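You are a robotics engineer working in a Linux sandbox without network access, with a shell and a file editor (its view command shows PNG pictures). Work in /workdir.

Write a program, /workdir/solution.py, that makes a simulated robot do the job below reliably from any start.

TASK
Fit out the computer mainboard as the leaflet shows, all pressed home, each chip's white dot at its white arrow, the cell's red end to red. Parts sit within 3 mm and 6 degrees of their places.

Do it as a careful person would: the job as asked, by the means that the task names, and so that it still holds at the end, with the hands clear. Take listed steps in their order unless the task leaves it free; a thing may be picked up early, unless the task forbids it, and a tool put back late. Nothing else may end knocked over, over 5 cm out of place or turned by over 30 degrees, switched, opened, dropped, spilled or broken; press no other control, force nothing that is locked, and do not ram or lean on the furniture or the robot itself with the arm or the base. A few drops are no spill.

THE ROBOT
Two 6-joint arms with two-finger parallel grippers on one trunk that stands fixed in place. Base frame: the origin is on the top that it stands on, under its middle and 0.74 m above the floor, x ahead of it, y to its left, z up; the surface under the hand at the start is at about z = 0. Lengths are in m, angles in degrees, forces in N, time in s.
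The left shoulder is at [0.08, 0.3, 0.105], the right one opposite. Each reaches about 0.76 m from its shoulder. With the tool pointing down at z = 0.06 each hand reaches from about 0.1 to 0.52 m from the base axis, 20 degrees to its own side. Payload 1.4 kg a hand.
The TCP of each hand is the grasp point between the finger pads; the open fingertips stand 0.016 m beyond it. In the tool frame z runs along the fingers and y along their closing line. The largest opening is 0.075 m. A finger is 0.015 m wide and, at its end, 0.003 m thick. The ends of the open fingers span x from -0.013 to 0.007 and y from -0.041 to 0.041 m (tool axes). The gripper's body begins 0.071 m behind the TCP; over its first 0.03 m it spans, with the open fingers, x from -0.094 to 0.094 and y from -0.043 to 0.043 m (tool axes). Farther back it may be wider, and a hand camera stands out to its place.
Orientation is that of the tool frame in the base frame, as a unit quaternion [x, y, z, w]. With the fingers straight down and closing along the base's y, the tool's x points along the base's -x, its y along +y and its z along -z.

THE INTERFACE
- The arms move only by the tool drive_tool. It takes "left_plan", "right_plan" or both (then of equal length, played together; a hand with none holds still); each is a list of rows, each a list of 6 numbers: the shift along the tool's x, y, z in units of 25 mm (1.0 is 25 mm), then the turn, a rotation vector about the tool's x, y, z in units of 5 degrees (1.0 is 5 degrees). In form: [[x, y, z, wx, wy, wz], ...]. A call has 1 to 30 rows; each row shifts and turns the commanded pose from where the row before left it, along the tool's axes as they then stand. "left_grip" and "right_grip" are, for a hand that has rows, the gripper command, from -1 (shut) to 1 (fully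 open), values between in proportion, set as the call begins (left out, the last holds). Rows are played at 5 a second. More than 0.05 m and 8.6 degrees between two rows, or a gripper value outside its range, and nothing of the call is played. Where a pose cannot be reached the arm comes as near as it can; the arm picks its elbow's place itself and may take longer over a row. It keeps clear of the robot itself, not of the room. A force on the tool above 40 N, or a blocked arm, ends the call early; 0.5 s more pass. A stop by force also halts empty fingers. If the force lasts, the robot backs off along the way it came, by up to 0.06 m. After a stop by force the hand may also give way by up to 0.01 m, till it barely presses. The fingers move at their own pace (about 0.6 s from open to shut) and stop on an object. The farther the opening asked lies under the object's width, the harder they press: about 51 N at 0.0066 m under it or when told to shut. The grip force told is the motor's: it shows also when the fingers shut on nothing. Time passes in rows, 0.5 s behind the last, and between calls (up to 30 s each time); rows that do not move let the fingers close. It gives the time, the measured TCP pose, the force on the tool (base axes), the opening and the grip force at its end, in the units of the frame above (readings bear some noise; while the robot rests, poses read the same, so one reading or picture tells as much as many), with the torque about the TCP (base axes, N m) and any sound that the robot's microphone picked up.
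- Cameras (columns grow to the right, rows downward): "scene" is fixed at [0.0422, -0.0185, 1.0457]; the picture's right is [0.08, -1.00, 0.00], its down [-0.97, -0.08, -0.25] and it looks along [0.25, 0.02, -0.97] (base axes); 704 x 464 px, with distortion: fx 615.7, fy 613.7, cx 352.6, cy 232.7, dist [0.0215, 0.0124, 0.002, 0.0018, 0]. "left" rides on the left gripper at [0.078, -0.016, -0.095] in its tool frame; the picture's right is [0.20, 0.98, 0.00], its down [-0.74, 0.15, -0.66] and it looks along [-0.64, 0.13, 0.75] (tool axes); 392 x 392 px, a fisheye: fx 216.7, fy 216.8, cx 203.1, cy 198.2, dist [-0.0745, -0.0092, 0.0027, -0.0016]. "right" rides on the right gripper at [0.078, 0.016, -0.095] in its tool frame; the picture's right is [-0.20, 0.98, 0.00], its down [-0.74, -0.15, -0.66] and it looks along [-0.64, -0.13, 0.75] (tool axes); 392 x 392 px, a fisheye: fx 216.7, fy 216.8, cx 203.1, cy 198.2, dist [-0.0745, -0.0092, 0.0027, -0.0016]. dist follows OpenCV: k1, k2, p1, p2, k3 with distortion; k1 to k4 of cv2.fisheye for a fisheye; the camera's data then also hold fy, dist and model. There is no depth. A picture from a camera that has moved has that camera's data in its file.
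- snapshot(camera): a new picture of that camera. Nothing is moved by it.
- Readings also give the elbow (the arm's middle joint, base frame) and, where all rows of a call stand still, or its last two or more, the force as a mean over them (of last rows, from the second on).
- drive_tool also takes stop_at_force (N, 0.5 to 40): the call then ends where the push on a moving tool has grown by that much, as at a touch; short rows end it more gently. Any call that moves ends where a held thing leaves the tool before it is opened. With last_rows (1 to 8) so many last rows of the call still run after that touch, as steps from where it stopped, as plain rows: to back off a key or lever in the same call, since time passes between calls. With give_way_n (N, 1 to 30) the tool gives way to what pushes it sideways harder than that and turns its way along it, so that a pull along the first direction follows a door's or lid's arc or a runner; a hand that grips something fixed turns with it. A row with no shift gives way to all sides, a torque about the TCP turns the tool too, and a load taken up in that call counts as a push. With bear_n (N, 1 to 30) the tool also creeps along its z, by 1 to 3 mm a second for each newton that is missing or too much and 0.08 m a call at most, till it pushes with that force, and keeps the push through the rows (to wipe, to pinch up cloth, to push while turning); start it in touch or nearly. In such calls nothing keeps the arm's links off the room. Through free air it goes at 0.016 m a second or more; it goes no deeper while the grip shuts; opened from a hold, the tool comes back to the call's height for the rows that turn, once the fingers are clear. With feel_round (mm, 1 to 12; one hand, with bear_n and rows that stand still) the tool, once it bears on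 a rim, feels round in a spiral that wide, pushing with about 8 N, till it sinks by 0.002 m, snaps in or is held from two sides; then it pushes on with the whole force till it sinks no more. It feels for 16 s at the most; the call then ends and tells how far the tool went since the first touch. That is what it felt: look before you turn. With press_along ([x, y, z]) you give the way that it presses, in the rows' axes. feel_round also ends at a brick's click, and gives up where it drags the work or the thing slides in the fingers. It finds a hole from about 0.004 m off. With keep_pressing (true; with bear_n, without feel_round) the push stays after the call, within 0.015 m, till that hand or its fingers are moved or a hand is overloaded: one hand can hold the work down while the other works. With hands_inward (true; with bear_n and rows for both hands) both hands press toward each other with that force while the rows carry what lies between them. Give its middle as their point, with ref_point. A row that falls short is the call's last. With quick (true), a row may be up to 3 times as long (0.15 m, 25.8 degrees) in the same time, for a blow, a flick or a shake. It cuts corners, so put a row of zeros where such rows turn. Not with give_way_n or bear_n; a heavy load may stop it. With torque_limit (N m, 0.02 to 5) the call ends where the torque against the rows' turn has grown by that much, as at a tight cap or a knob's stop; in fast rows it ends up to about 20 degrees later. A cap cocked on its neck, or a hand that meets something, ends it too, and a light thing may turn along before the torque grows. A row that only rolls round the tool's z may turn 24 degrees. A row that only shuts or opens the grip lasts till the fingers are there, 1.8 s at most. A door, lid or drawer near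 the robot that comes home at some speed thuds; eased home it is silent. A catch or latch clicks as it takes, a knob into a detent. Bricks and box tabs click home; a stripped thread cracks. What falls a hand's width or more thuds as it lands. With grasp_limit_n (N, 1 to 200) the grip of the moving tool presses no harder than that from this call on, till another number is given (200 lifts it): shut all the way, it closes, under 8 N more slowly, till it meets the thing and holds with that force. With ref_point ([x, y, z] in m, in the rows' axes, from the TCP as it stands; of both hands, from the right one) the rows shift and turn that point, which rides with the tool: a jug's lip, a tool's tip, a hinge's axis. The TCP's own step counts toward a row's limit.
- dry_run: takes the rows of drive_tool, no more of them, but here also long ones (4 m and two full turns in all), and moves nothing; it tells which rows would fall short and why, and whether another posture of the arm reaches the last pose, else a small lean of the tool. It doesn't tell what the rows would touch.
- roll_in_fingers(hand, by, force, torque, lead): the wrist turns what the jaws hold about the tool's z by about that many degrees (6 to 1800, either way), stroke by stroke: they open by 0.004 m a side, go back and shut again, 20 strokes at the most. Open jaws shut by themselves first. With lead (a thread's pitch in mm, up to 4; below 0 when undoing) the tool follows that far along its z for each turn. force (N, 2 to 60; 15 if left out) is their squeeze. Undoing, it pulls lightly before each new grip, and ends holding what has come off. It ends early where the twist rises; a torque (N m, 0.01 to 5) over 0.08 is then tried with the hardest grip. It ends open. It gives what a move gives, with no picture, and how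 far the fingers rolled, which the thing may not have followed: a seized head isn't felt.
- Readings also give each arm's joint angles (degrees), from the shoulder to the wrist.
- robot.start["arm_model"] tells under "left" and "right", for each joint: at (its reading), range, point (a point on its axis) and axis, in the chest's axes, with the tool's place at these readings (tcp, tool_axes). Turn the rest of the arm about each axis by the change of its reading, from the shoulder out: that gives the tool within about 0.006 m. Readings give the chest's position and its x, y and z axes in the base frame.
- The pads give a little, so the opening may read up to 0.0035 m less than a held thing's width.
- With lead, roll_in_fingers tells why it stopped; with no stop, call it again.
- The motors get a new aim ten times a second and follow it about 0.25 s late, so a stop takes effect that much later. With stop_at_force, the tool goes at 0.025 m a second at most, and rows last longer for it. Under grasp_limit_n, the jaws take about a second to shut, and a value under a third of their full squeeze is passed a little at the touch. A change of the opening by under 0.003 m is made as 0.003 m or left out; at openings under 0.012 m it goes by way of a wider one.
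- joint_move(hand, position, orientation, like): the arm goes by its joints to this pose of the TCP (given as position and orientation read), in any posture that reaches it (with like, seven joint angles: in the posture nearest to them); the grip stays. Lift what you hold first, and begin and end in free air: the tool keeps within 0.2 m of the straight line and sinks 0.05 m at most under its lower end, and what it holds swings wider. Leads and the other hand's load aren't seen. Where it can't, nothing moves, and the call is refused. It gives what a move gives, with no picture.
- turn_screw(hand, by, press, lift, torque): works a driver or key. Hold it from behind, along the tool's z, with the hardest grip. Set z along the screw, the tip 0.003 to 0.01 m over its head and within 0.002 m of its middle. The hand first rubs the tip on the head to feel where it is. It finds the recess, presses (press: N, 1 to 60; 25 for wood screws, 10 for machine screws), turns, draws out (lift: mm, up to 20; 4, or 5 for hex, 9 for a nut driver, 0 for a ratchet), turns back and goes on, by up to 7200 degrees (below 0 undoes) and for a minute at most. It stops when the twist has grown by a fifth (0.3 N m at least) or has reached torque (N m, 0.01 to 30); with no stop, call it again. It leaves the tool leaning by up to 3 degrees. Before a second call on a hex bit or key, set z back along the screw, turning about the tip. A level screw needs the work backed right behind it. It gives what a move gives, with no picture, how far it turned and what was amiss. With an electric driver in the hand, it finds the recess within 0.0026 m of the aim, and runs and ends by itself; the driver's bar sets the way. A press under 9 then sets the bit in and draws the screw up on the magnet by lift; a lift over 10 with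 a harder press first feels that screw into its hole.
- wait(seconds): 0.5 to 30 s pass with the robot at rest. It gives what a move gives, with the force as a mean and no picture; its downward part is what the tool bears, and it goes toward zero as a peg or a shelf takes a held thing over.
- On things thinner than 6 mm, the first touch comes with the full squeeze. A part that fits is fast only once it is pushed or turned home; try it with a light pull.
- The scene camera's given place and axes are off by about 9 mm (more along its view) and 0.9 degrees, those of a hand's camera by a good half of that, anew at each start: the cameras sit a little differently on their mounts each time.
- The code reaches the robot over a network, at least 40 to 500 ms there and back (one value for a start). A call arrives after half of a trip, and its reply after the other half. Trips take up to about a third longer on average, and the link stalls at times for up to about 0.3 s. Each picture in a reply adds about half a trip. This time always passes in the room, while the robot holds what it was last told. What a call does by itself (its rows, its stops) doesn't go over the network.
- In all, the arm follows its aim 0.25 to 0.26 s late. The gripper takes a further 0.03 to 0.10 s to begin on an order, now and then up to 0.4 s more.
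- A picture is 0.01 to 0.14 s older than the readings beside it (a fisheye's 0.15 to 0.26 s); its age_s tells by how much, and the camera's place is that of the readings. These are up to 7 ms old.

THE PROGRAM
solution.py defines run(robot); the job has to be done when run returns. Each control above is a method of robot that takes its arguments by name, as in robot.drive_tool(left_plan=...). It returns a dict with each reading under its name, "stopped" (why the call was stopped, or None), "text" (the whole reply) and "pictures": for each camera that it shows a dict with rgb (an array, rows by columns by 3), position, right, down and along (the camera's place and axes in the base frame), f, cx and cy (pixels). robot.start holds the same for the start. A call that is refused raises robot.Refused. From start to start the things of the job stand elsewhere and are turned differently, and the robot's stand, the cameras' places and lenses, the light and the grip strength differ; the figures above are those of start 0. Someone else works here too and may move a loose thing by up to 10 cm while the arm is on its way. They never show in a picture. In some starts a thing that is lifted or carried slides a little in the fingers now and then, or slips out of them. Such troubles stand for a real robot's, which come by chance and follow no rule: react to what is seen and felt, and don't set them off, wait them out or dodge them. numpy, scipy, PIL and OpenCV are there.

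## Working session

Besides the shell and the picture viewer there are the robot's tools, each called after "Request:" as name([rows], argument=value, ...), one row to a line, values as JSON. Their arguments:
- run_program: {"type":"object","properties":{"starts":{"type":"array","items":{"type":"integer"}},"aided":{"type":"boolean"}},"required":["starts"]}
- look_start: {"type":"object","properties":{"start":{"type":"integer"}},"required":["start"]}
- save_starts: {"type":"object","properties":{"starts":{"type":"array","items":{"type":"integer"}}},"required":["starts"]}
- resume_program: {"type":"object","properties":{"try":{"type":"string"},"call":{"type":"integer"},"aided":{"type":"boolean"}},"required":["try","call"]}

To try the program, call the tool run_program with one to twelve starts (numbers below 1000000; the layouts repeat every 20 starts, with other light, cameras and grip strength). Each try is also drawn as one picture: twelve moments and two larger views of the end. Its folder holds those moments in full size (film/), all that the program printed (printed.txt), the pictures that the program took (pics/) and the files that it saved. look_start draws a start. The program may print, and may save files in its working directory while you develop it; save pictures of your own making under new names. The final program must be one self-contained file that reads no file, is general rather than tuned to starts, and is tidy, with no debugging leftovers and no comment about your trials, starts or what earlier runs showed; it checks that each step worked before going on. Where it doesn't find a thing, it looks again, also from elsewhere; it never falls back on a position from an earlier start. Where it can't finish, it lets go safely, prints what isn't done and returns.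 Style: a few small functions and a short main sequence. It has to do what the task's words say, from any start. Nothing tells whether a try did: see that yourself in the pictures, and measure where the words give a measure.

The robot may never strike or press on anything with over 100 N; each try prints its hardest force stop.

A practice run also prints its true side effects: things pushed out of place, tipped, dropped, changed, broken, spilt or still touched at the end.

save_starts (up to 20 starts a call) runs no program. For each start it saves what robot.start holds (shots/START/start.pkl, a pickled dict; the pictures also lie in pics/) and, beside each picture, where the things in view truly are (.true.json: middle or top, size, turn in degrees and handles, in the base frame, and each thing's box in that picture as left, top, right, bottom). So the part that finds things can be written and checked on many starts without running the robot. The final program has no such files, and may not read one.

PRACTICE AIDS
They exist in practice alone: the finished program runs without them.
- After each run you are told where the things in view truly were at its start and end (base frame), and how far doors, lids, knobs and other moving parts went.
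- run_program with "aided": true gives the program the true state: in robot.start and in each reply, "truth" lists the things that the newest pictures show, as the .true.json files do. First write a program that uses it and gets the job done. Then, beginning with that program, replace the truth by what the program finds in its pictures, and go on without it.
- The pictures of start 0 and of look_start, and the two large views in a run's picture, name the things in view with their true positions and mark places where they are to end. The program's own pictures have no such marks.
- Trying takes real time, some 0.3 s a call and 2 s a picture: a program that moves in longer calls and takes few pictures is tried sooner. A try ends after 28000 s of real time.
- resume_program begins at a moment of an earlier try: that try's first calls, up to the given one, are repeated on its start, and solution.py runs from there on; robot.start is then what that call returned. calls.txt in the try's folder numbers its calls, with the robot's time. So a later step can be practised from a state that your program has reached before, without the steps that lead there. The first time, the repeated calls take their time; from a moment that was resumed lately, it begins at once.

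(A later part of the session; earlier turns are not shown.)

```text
FAKE collision 560 right [31.99  7.83  8.43] -7.901875235177604
FAKE collision 560 right [30.7   6.48  5.01] -8.106220476824074
FAKE collision 560 right [29.4   5.1   1.62] -8.277075694626125
FAKE collision 560 right [28.08  3.71 -1.74] -8.52799489928772
FAKE collision 560 right [26.75  2.3  -5.08] -8.75379522885201
FAKE collision 560 right [26.75  2.3  -5.08] -8.75379522885201
FAKE collision 560 right [26.75  2.3  -5.08] -8.75379522885201
FAKE collision 561 right [28.46  3.93 -8.  ] -8.787350195867509
FAKE collision 561 right [ 30.17   5.55 -10.9 ] -8.743272772909963
FAKE collision 561 right [ 31.87   7.16 -13.8 ] -8.47215728963835
FAKE collision 562 right [ 31.87   7.16 -13.8 ] -8.47215728963835
FAKE collision 562 right [ 31.87   7.16 -13.8 ] -8.47215728963835
FAKE collision 563 right [31.85  7.15  1.2 ] -8.345204312278128
FAKE collision 563 right [31.85  7.15  1.2 ] -8.345204312278128
FAKE collision 563 right [31.85  7.15  1.2 ] -8.345204312278128
heat sink: it does not snap in [572]
FAKE collision 595 right [31.04  8.1   4.79] -8.187373716749835
FAKE collision 595 right [29.76  6.74  1.39] -8.364929910150563
FAKE collision 595 right [28.46  5.35 -1.99] -8.463727782653395
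FAKE collision 595 right [27.15  3.95 -5.34] -8.749029344516423
FAKE collision 595 right [27.15  3.95 -5.34] -8.749029344516423
FAKE collision 595 right [27.15  3.95 -5.34] -8.749029344516423
FAKE collision 596 right [28.86  5.57 -8.28] -8.80553383215288
FAKE collision 596 right [ 30.56   7.19 -11.2 ] -8.759796719452625
FAKE collision 597 right [ 30.56   7.19 -11.2 ] -8.759796719452625
FAKE collision 597 right [ 30.56   7.19 -11.2 ] -8.759796719452625
FAKE collision 605 right [31.1   8.26  4.94] -8.074693504594455
FAKE collision 605 right [29.83  6.91  1.54] -8.342158330219304
FAKE collision 605 right [28.53  5.54 -1.84] -8.616902168431416
FAKE collision 605 right [27.22  4.15 -5.19] -8.790565664445438
FAKE collision 605 right [27.22  4.15 -5.19] -8.790565664445438
FAKE collision 605 right [27.22  4.15 -5.19] -8.790565664445438
FAKE collision 606 right [28.93  5.78 -8.14] -8.76865049015818
FAKE collision 606 right [ 30.62   7.39 -11.07] -8.770456486282038
FAKE collision 607 right [ 30.62   7.39 -11.07] -8.770456486282038
FAKE collision 607 right [ 30.62   7.39 -11.07] -8.770456486282038
FAKE collision 615 right [30.84  6.97  1.46] -8.416452870634282
FAKE collision 615 right [29.55  5.6  -1.93] -8.534008280499942
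FAKE collision 615 right [28.24  4.22 -5.29] -8.795351721309501
FAKE collision 615 right [28.24  4.22 -5.29] -8.795351721309501
FAKE collision 615 right [28.24  4.22 -5.29] -8.795351721309501
FAKE collision 616 right [29.95  5.84 -8.24] -8.814564721182935
FAKE collision 616 right [ 31.65   7.45 -11.19] -8.770710516591324
FAKE collision 617 right [ 31.65   7.45 -11.19] -8.770710516591324
FAKE collision 617 right [ 31.65   7.45 -11.19] -8.770710516591324
FAKE collision 625 right [30.06  8.21  5.1 ] -8.196220248808464
FAKE collision 625 right [28.78  6.86  1.7 ] -8.214083063363363
FAKE collision 625 right [27.48  5.49 -1.67] -8.478986526426926
FAKE collision 625 right [26.17  4.1  -5.01] -8.782217225432904
FAKE collision 625 right [26.17  4.1  -5.01] -8.782217225432904
FAKE collision 625 right [26.17  4.1  -5.01] -8.782217225432904
FAKE collision 626 right [27.87  5.72 -7.95] -8.794593003206927
FAKE collision 626 right [ 29.56   7.34 -10.87] -8.7367497637879
FAKE collision 626 right [ 31.25   8.95 -13.79] -8.472568864162998
FAKE collision 627 right [ 31.25   8.95 -13.79] -8.472568864162998
FAKE collision 627 right [ 31.25   8.95 -13.79] -8.472568864162998
FAKE collision 635 right [29.81  8.11  1.45] -8.409221423453985
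FAKE collision 635 right [28.52  6.74 -1.93] -8.53927952285122
FAKE collision 635 right [27.21  5.36 -5.3 ] -8.795552848479907
FAKE collision 635 right [27.21  5.36 -5.3 ] -8.795552848479907
FAKE collision 635 right [27.21  5.36 -5.3 ] -8.795552848479907
FAKE collision 636 right [28.91  6.98 -8.25] -8.799944745295438
FAKE collision 636 right [ 30.61   8.6  -11.2 ] -8.792973667429775
FAKE collision 637 right [ 30.61   8.6  -11.2 ] -8.792973667429775
FAKE collision 637 right [ 30.61   8.6  -11.2 ] -8.792973667429775
FAKE collision 645 right [30.99  6.97  5.11] -8.20453833168023
FAKE collision 645 right [29.71  5.62  1.72] -8.226595925857575
FAKE collision 645 right [28.41  4.25 -1.65] -8.473254393683382
FAKE collision 645 right [27.09  2.87 -4.99] -8.798088864108614
FAKE collision 645 right [27.09  2.87 -4.99] -8.798088864108614
FAKE collision 645 right [27.09  2.87 -4.99] -8.798088864108614
FAKE collision 646 right [28.8   4.49 -7.92] -8.78436792781481
FAKE collision 646 right [ 30.49   6.1  -10.84] -8.760516061039157
FAKE collision 646 right [ 32.18   7.7  -13.76] -8.49720494202084
FAKE collision 647 right [ 32.18   7.7  -13.76] -8.49720494202084
FAKE collision 647 right [ 32.18   7.7  -13.76] -8.49720494202084
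FAKE collision 648 right [32.16  7.69  1.24] -8.312093920765673
FAKE collision 648 right [32.16  7.69  1.24] -8.312093920765673
FAKE collision 648 right [32.16  7.69  1.24] -8.312093920765673
heat sink: it does not snap in [657]
FAKE collision 680 right [31.05  8.03  4.73] -8.215088431744327
FAKE collision 680 right [29.77  6.66  1.33] -8.345982448261474
FAKE collision 680 right [28.47  5.27 -2.05] -8.402491199933918
FAKE collision 680 right [27.15  3.86 -5.4 ] -8.75722656241991
< truncated lines 234-564 >
...7 right [ 30.56   7.18 -11.2 ] -8.75209757280381
FAKE collision 1107 right [ 30.56   7.18 -11.2 ] -8.75209757280381
FAKE collision 1115 right [31.06  8.2   4.94] -8.072007809101867
FAKE collision 1115 right [29.78  6.84  1.54] -8.33837002097756
FAKE collision 1115 right [28.49  5.47 -1.84] -8.620935906563984
FAKE collision 1115 right [27.18  4.08 -5.19] -8.794087785298613
FAKE collision 1115 right [27.18  4.08 -5.19] -8.794087785298613
FAKE collision 1115 right [27.18  4.08 -5.19] -8.794087785298613
FAKE collision 1116 right [28.88  5.71 -8.14] -8.765876480581962
FAKE collision 1116 right [ 30.58   7.32 -11.07] -8.771792829769224
FAKE collision 1117 right [ 30.58   7.32 -11.07] -8.771792829769224
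FAKE collision 1117 right [ 30.58   7.32 -11.07] -8.771792829769224
FAKE collision 1125 right [32.09  8.26  4.87] -8.134169982902593
FAKE collision 1125 right [30.82  6.92  1.46] -8.416608154639851
FAKE collision 1125 right [29.52  5.55 -1.93] -8.533009944122492
FAKE collision 1125 right [28.21  4.17 -5.29] -8.793722520664637
FAKE collision 1125 right [28.21  4.17 -5.29] -8.793722520664637
FAKE collision 1125 right [28.21  4.17 -5.29] -8.793722520664637
FAKE collision 1126 right [29.92  5.79 -8.24] -8.81230087397291
FAKE collision 1126 right [ 31.62   7.4  -11.19] -8.778263564924684
FAKE collision 1127 right [ 31.62   7.4  -11.19] -8.778263564924684
FAKE collision 1127 right [ 31.62   7.4  -11.19] -8.778263564924684
FAKE collision 1135 right [30.    8.09  5.1 ] -8.198679074426318
FAKE collision 1135 right [28.72  6.73  1.71] -8.218534833966615
FAKE collision 1135 right [27.42  5.35 -1.66] -8.48631082508706
FAKE collision 1135 right [26.1   3.96 -5.  ] -8.787015090496025
FAKE collision 1135 right [26.1   3.96 -5.  ] -8.787015090496025
FAKE collision 1135 right [26.1   3.96 -5.  ] -8.787015090496025
FAKE collision 1136 right [27.8   5.59 -7.94] -8.796440700409121
FAKE collision 1136 right [ 29.5    7.21 -10.86] -8.74005157863216
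FAKE collision 1136 right [ 31.18   8.81 -13.77] -8.488306307955735
FAKE collision 1137 right [ 31.18   8.81 -13.77] -8.488306307955735
FAKE collision 1137 right [ 31.18   8.81 -13.77] -8.488306307955735
FAKE collision 1145 right [29.74  7.98  1.46] -8.393619503419231
FAKE collision 1145 right [28.45  6.61 -1.92] -8.55549250304285
FAKE collision 1145 right [27.13  5.22 -5.28] -8.786631918385847
FAKE collision 1145 right [27.13  5.22 -5.28] -8.786631918385847
FAKE collision 1145 right [27.13  5.22 -5.28] -8.786631918385847
FAKE collision 1146 right [28.84  6.85 -8.23] -8.815301863503132
FAKE collision 1146 right [ 30.54   8.47 -11.18] -8.791528224330866
FAKE collision 1147 right [ 30.54   8.47 -11.18] -8.791528224330866
FAKE collision 1147 right [ 30.54   8.47 -11.18] -8.791528224330866
FAKE collision 1155 right [30.91  6.82  5.13] -8.225021163211188
FAKE collision 1155 right [29.63  5.46  1.74] -8.247876326004965
FAKE collision 1155 right [28.32  4.09 -1.63] -8.451934566758588
FAKE collision 1155 right [27.    2.7  -4.97] -8.777747245123557
FAKE collision 1155 right [27.    2.7  -4.97] -8.777747245123557
FAKE collision 1155 right [27.    2.7  -4.97] -8.777747245123557
FAKE collision 1156 right [28.71  4.32 -7.9 ] -8.783312165516907
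FAKE collision 1156 right [ 30.41   5.93 -10.82] -8.786622651026336
FAKE collision 1156 right [ 32.1    7.54 -13.72] -8.531651874098682
FAKE collision 1157 right [ 32.1    7.54 -13.72] -8.531651874098682
FAKE collision 1157 right [ 32.1    7.54 -13.72] -8.531651874098682
FAKE collision 1158 right [32.08  7.52  1.27] -8.32620164148002
FAKE collision 1158 right [32.08  7.52  1.27] -8.32620164148002
FAKE collision 1158 right [32.08  7.52  1.27] -8.32620164148002
heat sink: it does not snap in [1167]
FAKE collision 1190 right [31.04  8.03  4.77] -8.192070828538377
FAKE collision 1190 right [29.76  6.66  1.37] -8.387085639876139
FAKE collision 1190 right [28.46  5.27 -2.01] -8.443791181809901
FAKE collision 1190 right [27.14  3.86 -5.36] -8.721326974045102
FAKE collision 1190 right [27.14  3.86 -5.36] -8.721326974045102
FAKE collision 1190 right [27.14  3.86 -5.36] -8.721326974045102
FAKE collision 1191 right [28.86  5.49 -8.3 ] -8.814996462981261
FAKE collision 1191 right [ 30.56   7.1  -11.22] -8.7552457930114
FAKE collision 1192 right [ 30.56   7.1  -11.22] -8.7552457930114
FAKE collision 1192 right [ 30.56   7.1  -11.22] -8.7552457930114
FAKE collision 1200 right [31.13  8.18  4.91] -8.108248039030304
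FAKE collision 1200 right [29.85  6.83  1.51] -8.384770032322967
FAKE collision 1200 right [28.56  5.45 -1.87] -8.575320528653542
FAKE collision 1200 right [27.25  4.06 -5.22] -8.751714191638913
FAKE collision 1200 right [27.25  4.06 -5.22] -8.751714191638913
FAKE collision 1200 right [27.25  4.06 -5.22] -8.751714191638913
FAKE collision 1201 right [28.95  5.68 -8.17] -8.787854377037114
FAKE collision 1201 right [ 30.65   7.3  -11.1 ] -8.770758602048767
FAKE collision 1202 right [ 30.65   7.3  -11.1 ] -8.770758602048767
FAKE collision 1202 right [ 30.65   7.3  -11.1 ] -8.770758602048767
FAKE collision 1210 right [30.88  6.89  1.43] -8.415489095404391
FAKE collision 1210 right [29.59  5.52 -1.96] -8.490884633019839
FAKE collision 1210 right [28.28  4.14 -5.32] -8.780866736989795
FAKE collision 1210 right [28.28  4.14 -5.32] -8.780866736989795
FAKE collision 1210 right [28.28  4.14 -5.32] -8.780866736989795
FAKE collision 1211 right [29.99  5.76 -8.27] -8.787352148696959
FAKE collision 1211 right [ 31.69   7.37 -11.22] -8.78701729532227
FAKE collision 1212 right [ 31.69   7.37 -11.22] -8.78701729532227
FAKE collision 1212 right [ 31.69   7.37 -11.22] -8.78701729532227
FAKE collision 1220 right [30.08  8.06  5.07] -8.139162555488452
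FAKE collision 1220 right [28.81  6.7   1.67] -8.245300229611289
FAKE collision 1220 right [27.51  5.32 -1.7 ] -8.506336295102638
FAKE collision 1220 right [26.2   3.93 -5.04] -8.732846589559696
FAKE collision 1220 right [26.2   3.93 -5.04] -8.732846589559696
FAKE collision 1220 right [26.2   3.93 -5.04] -8.732846589559696
FAKE collision 1221 right [27.91  5.55 -7.98] -8.784786393057646
FAKE collision 1221 right [ 29.6    7.17 -10.9 ] -8.731708913481407
FAKE collision 1221 right [ 31.29   8.77 -13.81] -8.41766514630984
FAKE collision 1222 right [ 31.29   8.77 -13.81] -8.41766514630984
FAKE collision 1222 right [ 31.29   8.77 -13.81] -8.41766514630984
FAKE collision 1230 right [29.87  7.97  1.41] -8.405082024412074
FAKE collision 1230 right [28.58  6.6  -1.97] -8.480175255358533
FAKE collision 1230 right [27.27  5.2  -5.33] -8.768047258339298
FAKE collision 1230 right [27.27  5.2  -5.33] -8.768047258339298
FAKE collision 1230 right [27.27  5.2  -5.33] -8.768047258339298
FAKE collision 1231 right [28.97  6.83 -8.29] -8.79680746829241
FAKE collision 1231 right [ 30.67   8.45 -11.23] -8.79179697755938
FAKE collision 1232 right [ 30.67   8.45 -11.23] -8.79179697755938
FAKE collision 1232 right [ 30.67   8.45 -11.23] -8.79179697755938
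FAKE collision 1240 right [31.06  6.89  5.12] -8.186768842007925
FAKE collision 1240 right [29.78  5.53  1.73] -8.212848977349347
FAKE collision 1240 right [28.49  4.16 -1.64] -8.469689490880423
FAKE collision 1240 right [27.17  2.77 -4.98] -8.786399288534842
FAKE collision 1240 right [27.17  2.77 -4.98] -8.786399288534842
FAKE collision 1240 right [27.17  2.77 -4.98] -8.786399288534842
FAKE collision 1241 right [28.88  4.39 -7.91] -8.77290003781595
FAKE collision 1241 right [ 30.58   6.   -10.84] -8.795458322359126
FAKE collision 1241 right [ 32.27   7.6  -13.75] -8.46905756126215
FAKE collision 1242 right [ 32.27   7.6  -13.75] -8.46905756126215
FAKE collision 1242 right [ 32.27   7.6  -13.75] -8.46905756126215
FAKE collision 1243 right [32.25  7.58  1.25] -8.324200227605246
FAKE collision 1243 right [32.25  7.58  1.25] -8.324200227605246
FAKE collision 1243 right [32.25  7.58  1.25] -8.324200227605246
heat sink: it does not snap in [1252]
Not fitted: heat sink
calls 1253 looks 283 time 1826 cpu 342 presses 0
FAKE not home: ['heat sink']
[0 0s] ===== survey
[4 2s]   kit (377.9 11.1 0.0 yaw -3 tilt 0) 0.51
[6 4s] fingers True [-4.02 -0.52 -2.2 ]
[8 6s]   look 0 l [ 28.  68. 119.] corr [ 15.6 -26.4   6.8  -1.1  -1.3  -5.2] fit 0.99  cpu 1.2
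[10 10s]   look 1 l [-14.  63.  89.] corr [ 0.8 -0.3 -0.8  0.   0.2 -0. ] fit 0.99  cpu 1.0
[13 16s] fingers True [-0.81  1.01 -1.02]
[15 19s]   look 2 r [  2. -82. 112.] corr [ 1.1  1.  -1.   0.7  0.4  0.1] fit 0.99  cpu 1.1
[17 21s]   look 3 r [-17. -63.  90.] corr [ 0.2  0.5  0.   0.  -0.  -0. ] fit 0.99  cpu 0.8
[19 24s]   look 4 r [-144. -119.  109.] corr [-1.   1.2  0.   0.  -0.1  0. ] fit 0.93  cpu 1.2
[21 26s]   look 5 r [-119. -245.  109.] corr [ 0.1 -1.1  0.  -0.1 -0.  -0.3] fit 0.92  cpu 1.2
[23 28s]   look 6 r [ -58. -362.  109.] corr [-0.  -0.1  0.2  0.  -0.  -0. ] fit 0.88  cpu 0.5
[25 31s]   look 7 r [  22. -258.  109.] corr [ 0.   0.6  0.3 -0.   0.   0.2] fit 0.97  cpu 0.5
[27 33s]   look 8 r [  72. -371.  109.] corr [-0.3 -1.   0.2 -0.  -0.1 -0.1] fit 0.90  cpu 0.5
[29 35s]   look 9 r [ 117. -281.  109.] corr [-0.   0.7  0.   0.1 -0.   0.1] fit 0.99  cpu 0.4
[32 38s]   look 10 l [ 66. 268. 104.] corr [-0.7 -2.2  0.5  0.  -0.   0.2] fit 0.99  cpu 0.8
[34 40s]   look 11 l [-13. 301. 102.] corr [-0.2  0.1 -0.6  0.   0.1  0. ] fit 0.97  cpu 0.5
[36 42s]   look 12 l [-73. 270. 103.] corr [-0.1 -0.6 -0.2 -0.   0.1 -0.2] fit 0.98  cpu 0.6
[36 42s]   quality processor [ 0.61 -0.21 -0.92 -0.75 -0.76 -0.67 -0.55 -0.55  0.54 -0.17 -0.92 -0.76 -0.75 -0.69 -0.56 -0.52]
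[36 42s]   quality video chip [-0.13  0.69 -0.84 -0.56 -0.56 -0.67 -0.61 -0.55 -0.11  0.71 -0.85 -0.58 -0.55 -0.69 -0.61 -0.6 ]
[36 42s]   quality clock crystal [-0.61 -0.53  0.63  0.09  0.02  0.01  0.01  0.01 -0.61 -0.56  0.61  0.1   0.05  0.01 -0.    0.01]
[36 42s]   quality system chip [-0.57 -0.09 -0.5   0.59  0.28 -0.02 -0.04 -0.01 -0.58 -0.09 -0.48  0.52  0.29 -0.03 -0.04 -0.01]
[36 42s]   quality letters chip [-0.57 -0.09 -0.49  0.29  0.53 -0.01 -0.03 -0.   -0.58 -0.09 -0.47  0.24  0.56 -0.02 -0.03 -0.  ]
[36 42s]   quality sound chip [-0.64 -0.66 -0.8  -0.37 -0.42  0.58  0.63  0.77 -0.64 -0.66 -0.79 -0.41 -0.39  0.53  0.69  0.78]
[36 42s]   quality right port chip [-0.64 -0.69 -0.83 -0.58 -0.61  0.06  0.59  0.67 -0.65 -0.68 -0.83 -0.59 -0.55  0.08  0.6   0.74]
[36 42s]   quality left port chip [-0.64 -0.69 -0.83 -0.58 -0.61  0.06  0.59  0.67 -0.65 -0.68 -0.83 -0.59 -0.55  0.08  0.6   0.74]
[36 42s]   dot video chip -0.1
[36 42s]   dot clock crystal 20.0
[36 42s]   dot left port chip -1.2
[36 42s]   quality memory module 1 [ 0.41  0.39  0.44  0.35  0.08  0.06  0.06 -0.09]
[36 42s]   quality memory module 2 [ 0.41  0.39  0.44  0.35  0.08  0.06  0.06 -0.09]
[36 42s]   quality memory module 3 [ 0.41  0.39  0.44  0.35  0.08  0.06  0.06 -0.09]
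[36 42s]   quality memory module 4 [ 0.41  0.39  0.44  0.35  0.08  0.06  0.06 -0.09]
[36 42s]   quality fuse [0.57 0.56]
[36 42s]   quality cell [ 0.56 -0.08]
[36 42s]   lying modulator (86.9 -427.0 12.1 yaw -41 tilt 179) q 0.69 cpu 1.9
[36 42s]   lying heat sink (-100.1 -351.8 21.2 yaw -15 tilt 6) q 0.63 cpu 1.0
[36 42s] ===== processor
[36 42s] PLAN processor left from (30.0 232.3 28.8 yaw -0 tilt 0) to (48.0 108.0 37.0 yaw -0 tilt 0) w 16 slant 0/0 yaw 90 tip -3.6 cpu 0.1
[38 46s]   look 13 l [ 30. 229.  77.] corr [ 0.1 -1.7  0.1 -0.  -0.1  0.2] fit 1.00  cpu 0.5
[38 46s]   recheck [ 0.02  0.04  0.    0.   -0.   -0.06] 0.99/126 q [0.66]
[40 47s]   look 14 l [ 30. 232.  58.] corr [-0. -0. -0.  0. -0.  0.] fit 0.99  cpu 0.6
[40 47s]   recheck [-0.02 -0.04  0.    0.   -0.   -0.06] 1.00/127 q [0.72]
[41 48s]   settle n=1 [0.   0.02 0.   0.   0.   0.  ] lag [-0. -0.  0. -0. -0. -0.]
[42 49s]   settle n=1 [ 0.    0.02  0.    0.   -0.    0.  ] lag [-0. -0.  0. -0. -0. -0.]
[44 52s]  picked o 14.7
[47 55s]   look 15 l [ 47. 107.  64.] corr [-0.9 -1.1  0.3 -0.   0.  -0.2] fit 0.99  cpu 0.6
[47 55s]   in hand [-0.11 -0.01  0.04  0.   -0.08  0.03] ['0.99/108', '0.99/108'] o 14.7
[48 56s]   settle n=1 [-0.31 -0.67  0.   -0.    0.   -0.11] lag [ 0. -0.  0. -0. -0. -0.]
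[49 56s]   look 16 l [ 48. 108.  58.] corr [ 0.3  0.6 -0.   0.   0.   0.1] fit 0.99  cpu 0.6
[49 56s]   in hand [-0.03  0.01  0.08  0.    0.23 -0.01] ['1.00/109', '1.00/109'] o 14.7
[50 57s]   settle n=1 [ 0.14  0.3   0.    0.   -0.    0.05] lag [ 0. -0.  0. -0. -0. -0.]
[51 58s]    press [ 0.08  0.17  1.    0.   -0.    0.03] F [ 0.4 -0.3 -0.1] o 14.7
[52 60s]    TEXT heard: snap
[52 60s]    press [ 0.08  0.17  1.    0.   -0.    0.03] F [ 0.4 -0.3 -0.1] o 14.7
[53 63s]    press [-27.23  23.8  -43.86   7.13   7.66  -0.33] F [ 0.4 -0.3 -0.1] o 14.7
[54 64s]    press [-27.23  23.8  -43.86   7.13   7.66  -0.33] F [ 0.4 -0.3 -0.1] o 14.7
[57 66s]   look 17 l [ 22. 130.  36.] corr [-0.2 -0.3 -0.   0.  -0.  -0.1] fit 0.99  cpu 0.7
[57 66s]   quality processor [0.75]
[57 66s] ===== video chip
[57 66s] PLAN video chip left from (-40.0 320.3 28.8 yaw -0 tilt 0) to (48.0 30.0 37.0 yaw -0 tilt 0) w 16 slant 0/0 yaw -90 tip -3.6 cpu 0.1
[60 74s]   look 18 l [-40. 320.  76.] corr [-0.2  0.2 -0.4  0.1  0.   0.1] fit 1.00  cpu 0.6
[60 74s]   dot video chip -0.2
[60 74s]   recheck [-0.02  0.06 -0.   -0.    0.   -0.02] 1.00/111 q [0.7]
[62 75s]   look 19 l [-40. 320.  58.] corr [ 0.  -0.  -0.1 -0.   0.  -0. ] fit 1.00  cpu 0.6
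[62 75s]   dot video chip -0.3
[62 75s]   recheck [-0.01 -0.01 -0.   -0.    0.    0.08] 1.00/110 q [0.71]
[63 76s]   settle n=1 [-0.    0.02  0.    0.   -0.    0.  ] lag [-0. -0.  0. -0.  0. -0.]
[64 77s]   settle n=1 [-0.    0.01 -0.    0.   -0.    0.  ] lag [-0. -0.  0. -0.  0. -0.]
[66 79s]  picked o 14.7
[69 84s]   look 20 l [47. 29. 65.] corr [-0.8 -0.7  0.5  0.  -0.  -0.2] fit 0.99  cpu 0.7
[69 84s]   in hand [-0.05 -0.04  0.06  0.01 -0.07  0.03] ['1.00/93', '1.00/93'] o 14.7
[70 85s]   settle n=1 [-0.24 -0.36  0.   -0.    0.   -0.06] lag [ 0. -0.  0. -0.  0.  0.]
[71 85s]   look 21 l [48. 30. 58.] corr [ 0.2  0.3  0.   0.  -0.   0.1] fit 0.99  cpu 0.7
[71 85s]   in hand [-0.04  0.    0.02  0.01 -0.29  0.03] ['1.00/90', '0.97/87'] o 14.7
[72 86s]   settle n=1 [ 0.13  0.2   0.    0.   -0.    0.03] lag [-0.  0. -0.  0. -0.  0.]
[73 87s]    press [ 0.06  0.08  1.   -0.    0.    0.01] F [ 0.4 -0.3 -0.1] o 14.7
[74 89s]    TEXT heard: snap
[74 89s]    press [ 0.06  0.08  1.   -0.    0.    0.01] F [ 0.4 -0.3 -0.1] o 14.7
[75 91s]    press [ 0.06  0.08  1.   -0.    0.    0.01] F [ 0.4 -0.3 -0.1] o 14.7
[76 93s]    press [ 0.06  0.08  1.   -0.    0.    0.01] F [ 0.4 -0.3 -0.1] o 14.7
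[79 95s]   look 22 l [48. 30. 81.] corr [-0.2 -0.3 -0.  -0.   0.  -0. ] fit 1.00  cpu 0.7
[79 95s]   quality video chip [0.71]
[79 95s] ===== clock crystal
[79 95s] PLAN clock crystal left from (-110.0 320.3 28.8 yaw -0 tilt 0) to (48.0 -30.0 37.0 yaw -0 tilt 0) w 12 slant 8/8 yaw -90 tip -3.6 cpu 0.2
[81 99s]   look 23 l [-110.  322.   76.] corr [ 0.3  0.3 -0.4 -0.   0.   0.1] fit 1.00  cpu 0.7
[81 99s]   dot clock crystal 21.5
[81 99s]   recheck [ 0.    0.02 -0.    0.    0.    0.02] 1.00/23 q [0.57]
[83 100s]   look 2
```

```bash
cd /workdir && ls && wc -l src/* dev/wrap.py && cat mk.sh && cat src/a_geom.py src/b_model.py
```

```text
dev
mk.sh
pics
runs
shots
solution.py
src
start0
tmp
  164 src/a_geom.py
  130 src/b_model.py
  163 src/c_region.py
  146 src/c_vision.py
  238 src/d_arm.py
  176 src/e_plan.py
  293 src/f_job.py
  106 dev/wrap.py
 1416 total
cd /workdir; cat src/a_geom.py src/b_model.py src/c_vision.py src/c_region.py src/d_arm.py src/e_plan.py src/f_job.py "$@" > solution.py
"""Fits out the mainboard: finds board and parts with the hand cameras, sets each part in and presses it home.

Lengths are in mm and angles in degrees. Poses are 4 x 4 matrices in the board's frame: origin on the table
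under the board's middle, x to the back, y to the left, z up.
"""
from collections import namedtuple
from copy import copy
from itertools import product

import cv2
import numpy as np
from numpy.linalg import inv, norm
from scipy.optimize import linear_sum_assignment
from scipy.spatial import ConvexHull
from scipy.spatial.transform import Rotation

METAL = (153, 159, 166)  # bare metal has this colour facing up; facing sideways it mirrors what is around


class Trouble(Exception):
    """A step did not work."""


# ---------------------------------------------------------------- poses and shapes

def poses(steps):
    """Poses from rows of shift and rotation vector."""
    steps = np.asarray(steps, float)
    T = np.zeros(steps.shape[:-1] + (4, 4))
    T[..., :3, :3] = Rotation.from_rotvec(np.radians(steps[..., 3:]).reshape(-1, 3)).as_matrix().reshape(T[..., :3, :3].shape)
    T[..., :3, 3], T[..., 3, 3] = steps[..., :3], 1
    return T


def pose(x=0, y=0, z=0, rx=0, ry=0, rz=0):
    return poses([x, y, z, rx, ry, rz])


def step(A, B):
    """Shift and rotation vector that lead from pose A to pose B, in A's axes."""
    T = inv(A) @ B
    return np.r_[T[:3, 3], Rotation.from_matrix(T[:3, :3]).as_rotvec(degrees=True)]


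def carry(T, points):
    return points @ np.swapaxes(T[..., :3, :3], -1, -2) + T[..., None, :3, 3]


def about(pivot, by):
    """The motion that makes a step in the pivot's axes."""
    return pivot @ poses(by) @ inv(pivot)


class Solid:
    """A convex piece of one colour; its edges are sampled every `pitch` mm (0: not at all)."""

    def __init__(self, corners, colour, pitch=2.0):
        self.corners, self.colour = np.array(corners, float), colour
        self.hull = ConvexHull(self.corners)
        self.planes = self.hull.equations[np.unique(self.hull.equations.round(4) + 0.0, axis=0, return_index=True)[1]]
        self.middle = self.corners.mean(0)
        self.radius = norm(self.corners - self.middle, axis=1).max()
        on = abs(self.corners @ self.planes[:, :3].T + self.planes[:, 3]) < 1e-3
        samples = []
        for i, j in zip(*np.nonzero(np.triu(on.astype(int) @ on.T >= 2, 1))):
            along = self.corners[j] - self.corners[i]
            length = norm(along)
            if pitch and length > 1.2:
                n = max(1, int((length - 1.5) / pitch))
                samples += [np.r_[self.corners[i] + along * (0.5 + (k - (n - 1) / 2) * pitch / length), along / length]
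                            for k in range(n)]
        self.samples = np.reshape(samples, (-1, 6))


def box(xs, ys, zs, colour, pitch=2.0):
    """A box from three ranges; a single number stands for a range from -it to +it."""
    return Solid(list(product(*[(-r, r) if np.isscalar(r) else r for r in (xs, ys, zs)])), colour, pitch)


def ring(radius, n):
    angles = (np.arange(n) + 0.5) * 2 * np.pi / n
    return zip(radius * np.cos(angles), radius * np.sin(angles))


def disc(x, y, zs, radius, colour, pitch=1.5):
    return Solid([(x + a, y + b, z) for a, b in ring(radius * 1.03, 8 if radius < 3 else 12) for z in zs], colour, pitch)


def rod(ys, radius, colour, pitch=1.5):
    return Solid([(a, y, b) for a, b in ring(radius * 1.01, 16) for y in ys], colour, pitch)


class Thing:
    """Solids that move together, at the pose T (None while it isn't known)."""

    def __init__(self, solids, T=None):
        self.solids, self.T = solids, T
        self.corners = np.vstack([s.corners for s in solids])
        self.samples = np.vstack([s.samples for s in solids])
        self.colours = np.vstack([np.tile(s.colour, (len(s.samples), 1)) for s in solids])
        self.low, self.high = (np.array([end(s.corners, 0) for s in solids]) for end in (np.min, np.max))
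        self.middle = (self.low.min(0) + self.high.max(0)) / 2

    def at(self, T):
        other = copy(self)
        other.T = T
        return other

    def skin(self, n):
        """About n points spread over the outside: places, normals, their solids' numbers, and the area of each."""
        rng = np.random.default_rng(0)
        faces = np.vstack([s.corners[s.hull.simplices] for s in self.solids])
        normals = np.vstack([s.hull.equations[:, :3] for s in self.solids])
        owners = np.repeat(np.arange(len(self.solids)), [len(s.hull.simplices) for s in self.solids])
        areas = np.cumsum(norm(np.cross(faces[:, 1] - faces[:, 0], faces[:, 2] - faces[:, 0]), axis=1) / 2)
        i = rng.permutation(np.searchsorted(areas, (np.arange(n) + 0.5) * areas[-1] / n))
        points = np.einsum('nk,nkj->nj', rng.dirichlet((1, 1, 1), n), faces[i])
        bare = gap(points + 0.02 * normals[i], [self.at(pose())]) > 0
        return points[bare], normals[i][bare], owners[i][bare], areas[-1] / n


def gap(points, things, most=8.0):
    """How far each point stays clear of the things; below 0 it is inside one."""
    least = np.full(len(points), most)
    for thing in things:
        local = carry(inv(thing.T), points)
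        near = np.flatnonzero(((local > thing.low.min(0) - most) & (local < thing.high.max(0) + most)).all(1))
        close = ((local[near, None] > thing.low - most) & (local[near, None] < thing.high + most)).all(2)
        for k in np.flatnonzero(close.any(0)):
            i, planes = near[close[:, k]], thing.solids[k].planes
            least[i] = np.minimum(least[i], (local[i] @ planes[:, :3].T + planes[:, 3]).max(1))
    return least


def skyline(things):
    """A function that gives the height of the things at x and y."""
    heights, half = np.zeros((1400, 1400), np.float32), 700
    outlines = [carry(thing.T, solid.corners) for thing in things for solid in thing.solids]
    for corners in sorted(outlines, key=lambda c: c[:, 2].max()):
        cv2.fillConvexPoly(heights, cv2.convexHull(np.int32(corners[:, 1::-1].round() + half)), corners[:, 2].max())
    return lambda points: heights[tuple(np.moveaxis(np.clip(points[..., :2] + half + 0.5, 0, 1399).astype(int), -1, 0))]


def cast(things, eye, rays):
    """Distance to, and colour of, the first solid on each ray."""
    depth, colour = np.full(len(rays), 1e4), np.full((len(rays), 3), np.nan)
    for thing in things:
        origin, ways = (eye - thing.T[:3, 3]) @ thing.T[:3, :3], rays @ thing.T[:3, :3]
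        for solid in thing.solids:
            to = solid.middle - origin
            cone = to @ to - solid.radius ** 2
            i = np.flatnonzero(ways @ to > np.sqrt(cone)) if cone > 0 else np.arange(len(rays))
            if len(i):
                slope = solid.planes[:, :3] @ ways[i].T + 1e-12
                reach = -(solid.planes[:, :3] @ origin + solid.planes[:, 3])[:, None] / slope
                fronts = np.where(slope < 0, reach, -1e9)
                enter, leave = fronts.max(0), np.where(slope > 0, reach, 1e9).min(0)
                hit = (enter < leave) & (enter > 0) & (enter < depth[i])
                depth[i[hit]], colour[i[hit]] = enter[hit], solid.colour
                if solid.colour == METAL:
                    colour[i[hit & (solid.planes[fronts.argmax(0), :3] @ thing.T[2, :3] < 0.6)]] = np.nan
    return depth, colour


# ---------------------------------------------------------------- what the things look like

GREEN, BLACK, WHITE, CREAM, RED = (42, 96, 63), (42, 44, 48), (206, 212, 219), (162, 163, 152), (165, 52, 49)
MAT, TABLE, WOOD, PINK, HAND = (120, 148, 175), (29, 102, 100), (155, 130, 95), (205, 141, 171), (55, 59, 62)
PURPLE, GREY, GOLD, BLUE, VAGUE = (98, 73, 128), (107, 110, 122), (165, 135, 55), (54, 90, 184), (np.nan,) * 3
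YELLOW, GAPS = (210, 183, 62), (84, 88, 92)
MAT_TOP, BOARD_TOP = 14.0, 27.6

# name: socket's x and y, half length, half width, colour, mark in the middle
CHIPS = {'processor': (48, 108, 25.9, 6.8, PURPLE, GOLD), 'video chip': (48, 30, 25.9, 6.8, WHITE, GOLD),
         'clock crystal': (48, -30, 9.2, 5.1, METAL, None), 'system chip': (0, 116, 18.3, 6.8, GREY, RED),
         'letters chip': (0, 56, 18.3, 6.8, GREY, BLUE), 'sound chip': (0, -4, 18.3, 6.8, BLACK, None),
         'right port chip': (-48, 30, 25.9, 6.8, BLACK, None), 'left port chip': (-48, 108, 25.9, 6.8, BLACK, None)}
MEMORY_SLOTS = (0, -22, -44, -66)


def around(middle, half):
    return middle - half, middle + half


def cradle(x, y, foot, inner, outer, half, floor, top, colour):
    """A U-shaped rest across y."""
    return [box(around(x, inner), around(y, half), (foot, floor), colour)] + [
        box((x + s * inner, x + s * outer), around(y, half), (foot, top), colour) for s in (-1, 1)]


def board_shape():
    z = BOARD_TOP
    solids = [box(85.5, 153.6, (15, z - 1.7), CREAM, 0), box(84.5, 153, (z - 1.6, z), GREEN, 0),
              box((40.9, 67.5), (-140.5, -98.1), (z, z + 5), BLACK)]
    for x, y, length, width, _, _ in CHIPS.values():
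        solids.append(box(around(x, width + 3.7), around(y, length + 1.7), (z, z + 4.2), BLACK, 2.5))
        solids.append(Solid([(x + a, y + length + b, h) for a, b in ((0, 2.9), (5.6, 7.5), (-5.6, 7.5))
                             for h in (z, z + 0.02)], WHITE))
    solids += [box(around(x, 3.7), around(-95, 47.8), (z, z + 6), WHITE, 3) for x in MEMORY_SLOTS]
    solids += [disc(73, y, (z, z + 12), 3.8, VAGUE, 0) for y in (142, -1, -41)]
    for s in (-1, 1):
        solids += [box((s * 85.5, s * 88.7), 156.9, (MAT_TOP, z + 6.3), CREAM, 4),
                   box(88.7, (s * 153.6, s * 156.9), (MAT_TOP, z + 6.3), CREAM, 4),
                   box(around(-50, 6), around(-23 + s * 12.5, 2.9), (z, z + 6.9), METAL),
                   box(around(52.1, 7.1), around(-68.1 + s * 14.5, 1.2), (z, z + 12.5), BLACK if s > 0 else RED)]
        solids += cradle(52.1, -68.1 + s * 8, z, 7.4, 10, 2.6, z + 3.3, z + 8.5, BLACK)
    return solids


def bench_shape():
    """The table and the mat with its fixed blocks, racks and rests."""
    z = MAT_TOP
    solids = [box(900, 900, (-9, 0), TABLE, 0), box(149.1, 369.6, (z - 0.05, z), MAT, 4),
              box(149.09, 369.59, (0, z - 0.05), WOOD, 4),
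              box((53.2, 66.7), (-336.4, -305), (z, 21.1), PINK), box((45.2, 53.2), (-336.4, -329.2), (z, 21.1), PINK)]
    for s in (-1, 1):
        solids += [box((s * 89.5, s * 100.5), 17.9, (z, 25.3), WOOD, 3), box(17.9, (s * 157.5, s * 168.5), (z, 25.3), WOOD, 3)]
        solids += cradle(114.7, -235.5 + s * 9.3, z, 7.3, 9.5, 2, 19.7, 26.2, WOOD)
        solids += cradle(118.3, -320.9 + s * 12.6, z, 3.3, 6.2, 2.6, 23.8, 25.8, WOOD)
        solids += [box((x + k, x + 5.2 * k), around(-255.7 + s * 28.4, 5.8), (z, 18.7), WOOD)
                   for x in (-1, -40.1, -79.2, -118.2) for k in (-1, 1)]
    for y, lengths in ((232.3, (21.6, 14, 21.6, 14)), (320.3, (4.8, 21.6, 14, 21.6))):
        solids += [box(around(x, 6.2 if length > 5 else 4.5), around(y, length), (z, 24.2), PINK)
                   for x, length in zip((-110, -40, 30, 100), lengths)]
    return solids


def room_shape():
    """The leaflet's stand and the wall."""
    return [Solid([(x, y, z) for x, z in ((158, 0), (336, 270), (345, 0)) for y in (-217, 217)], VAGUE, 0),
            box(900, (-600, -515), (0, 900), VAGUE, 0)]


def chip_shape(length, width, colour, mark):
    """Origin in the middle of the top, the dot toward +y."""
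    solids = [box(width, length, (-4.5, 0), colour, 1.5), disc(0, length - 4.9, (0, 0.03), 1.7, WHITE, 1)]
    solids += [box((s * (width - 0.3), s * (width + 1.1)), length - 0.8, (-8, -2), VAGUE, 0) for s in (-1, 1)]
    if mark:
        solids.append(box(5.5, 8.1, (0, 0.05), mark, 1) if mark == GOLD else disc(0, 0, (0, 0.05), 4.3, mark, 1))
    return solids


def memory_shape():
    """Origin in the middle of the top edge, the chips toward -x."""
    return [box(0.6, 44.7, (-21, 0), GREEN)] + [box((-3.1, -0.6), around(y, 9), (-12.3, -2.2), BLACK) for y in (-27, 0, 27)]


def cell_shape():
    return [rod((-5.6, 12), 7.3, BLUE), rod((-12, -5.6), 7.3, RED)]


def fuse_shape():
    return [rod((-10, 10), 2.7, WHITE)] + [rod((s * 10, s * 16), 3.1, METAL) for s in (-1, 1)]


def modulator_shape():
    jack = Solid([(x, a - 11.75, b - 9.4) for a, b in ring(4.4, 12) for x in (13.75, 21.1)], GOLD, 1)
    return [box(13.75, 21.7, (-19, 0), METAL, 1.2), box((-8.75, 8.3), (-5.9, 18.4), (0, 0.05), YELLOW, 1),
            box(around(-7.8, 0.7), (-4.4, 16.8), (-24, -19), GOLD, 1), jack]


def sink_shape():
    """The gaps between the fins count as dark stripes."""
    return ([box(9.6, 25.9, (-12.4, 0), METAL, 1.2), box(9.5, 28.5, (-14.2, -12.4), METAL, 1.2)]
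            + [box(around(x, 1.4), 25.95, (-12, 0.05), GAPS, 1.2) for x in (-6.66, -2.22, 2.22, 6.66)]
            + [box(6, (s * 26.4, s * 28.5), (-18, -14.2), METAL, 1) for s in (-1, 1)])


def finger_shape(side):
    """A finger in the tool's axes, with its pad at y = 0."""
    def section(z, back, front, thick):
        return [(x, side * y, z) for x in (back, front) for y in (0.2, 0.2 + thick)]
    tip, knee, root = section(16, -6, 6.7, 2.8), section(-14, -28.5, 8.4, 6.7), section(-45, -49, 9.2, 18.7)
    return [Solid(tip + knee, HAND, 1), Solid(knee + root, HAND, 0), Solid(root + section(-62, -90, 10, 28), HAND, 0)]


FINGERS = {side: Thing(finger_shape(side)) for side in (-1, 1)}
PALM = Thing([box((-94, 14), 52, (-100, -62), HAND, 0)])
TIP = 16.4


def hand_at(T, opening):
    return [FINGERS[side].at(T @ pose(y=side * opening / 2)) for side in (-1, 1)] + [PALM.at(T)]


def trunk_shape(other_side):
    """The camera's pole, the arms' feet and the other arm at rest, in the robot's base frame."""
    y = 300 * other_side
    return ([disc(0, 0, (0, 900), 55, VAGUE, 0), box((0, 510), around(y, 65), (170, 420), VAGUE, 0),
             box((290, 510), around(y, 65), (85, 170), VAGUE, 0)]
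            + [disc(60, s * 300, (0, 145), 46, VAGUE, 0) for s in (-1, 1)]
            + [box((10, 110), (s * 160, s * 385), (0, 6), VAGUE, 0) for s in (-1, 1)])
```

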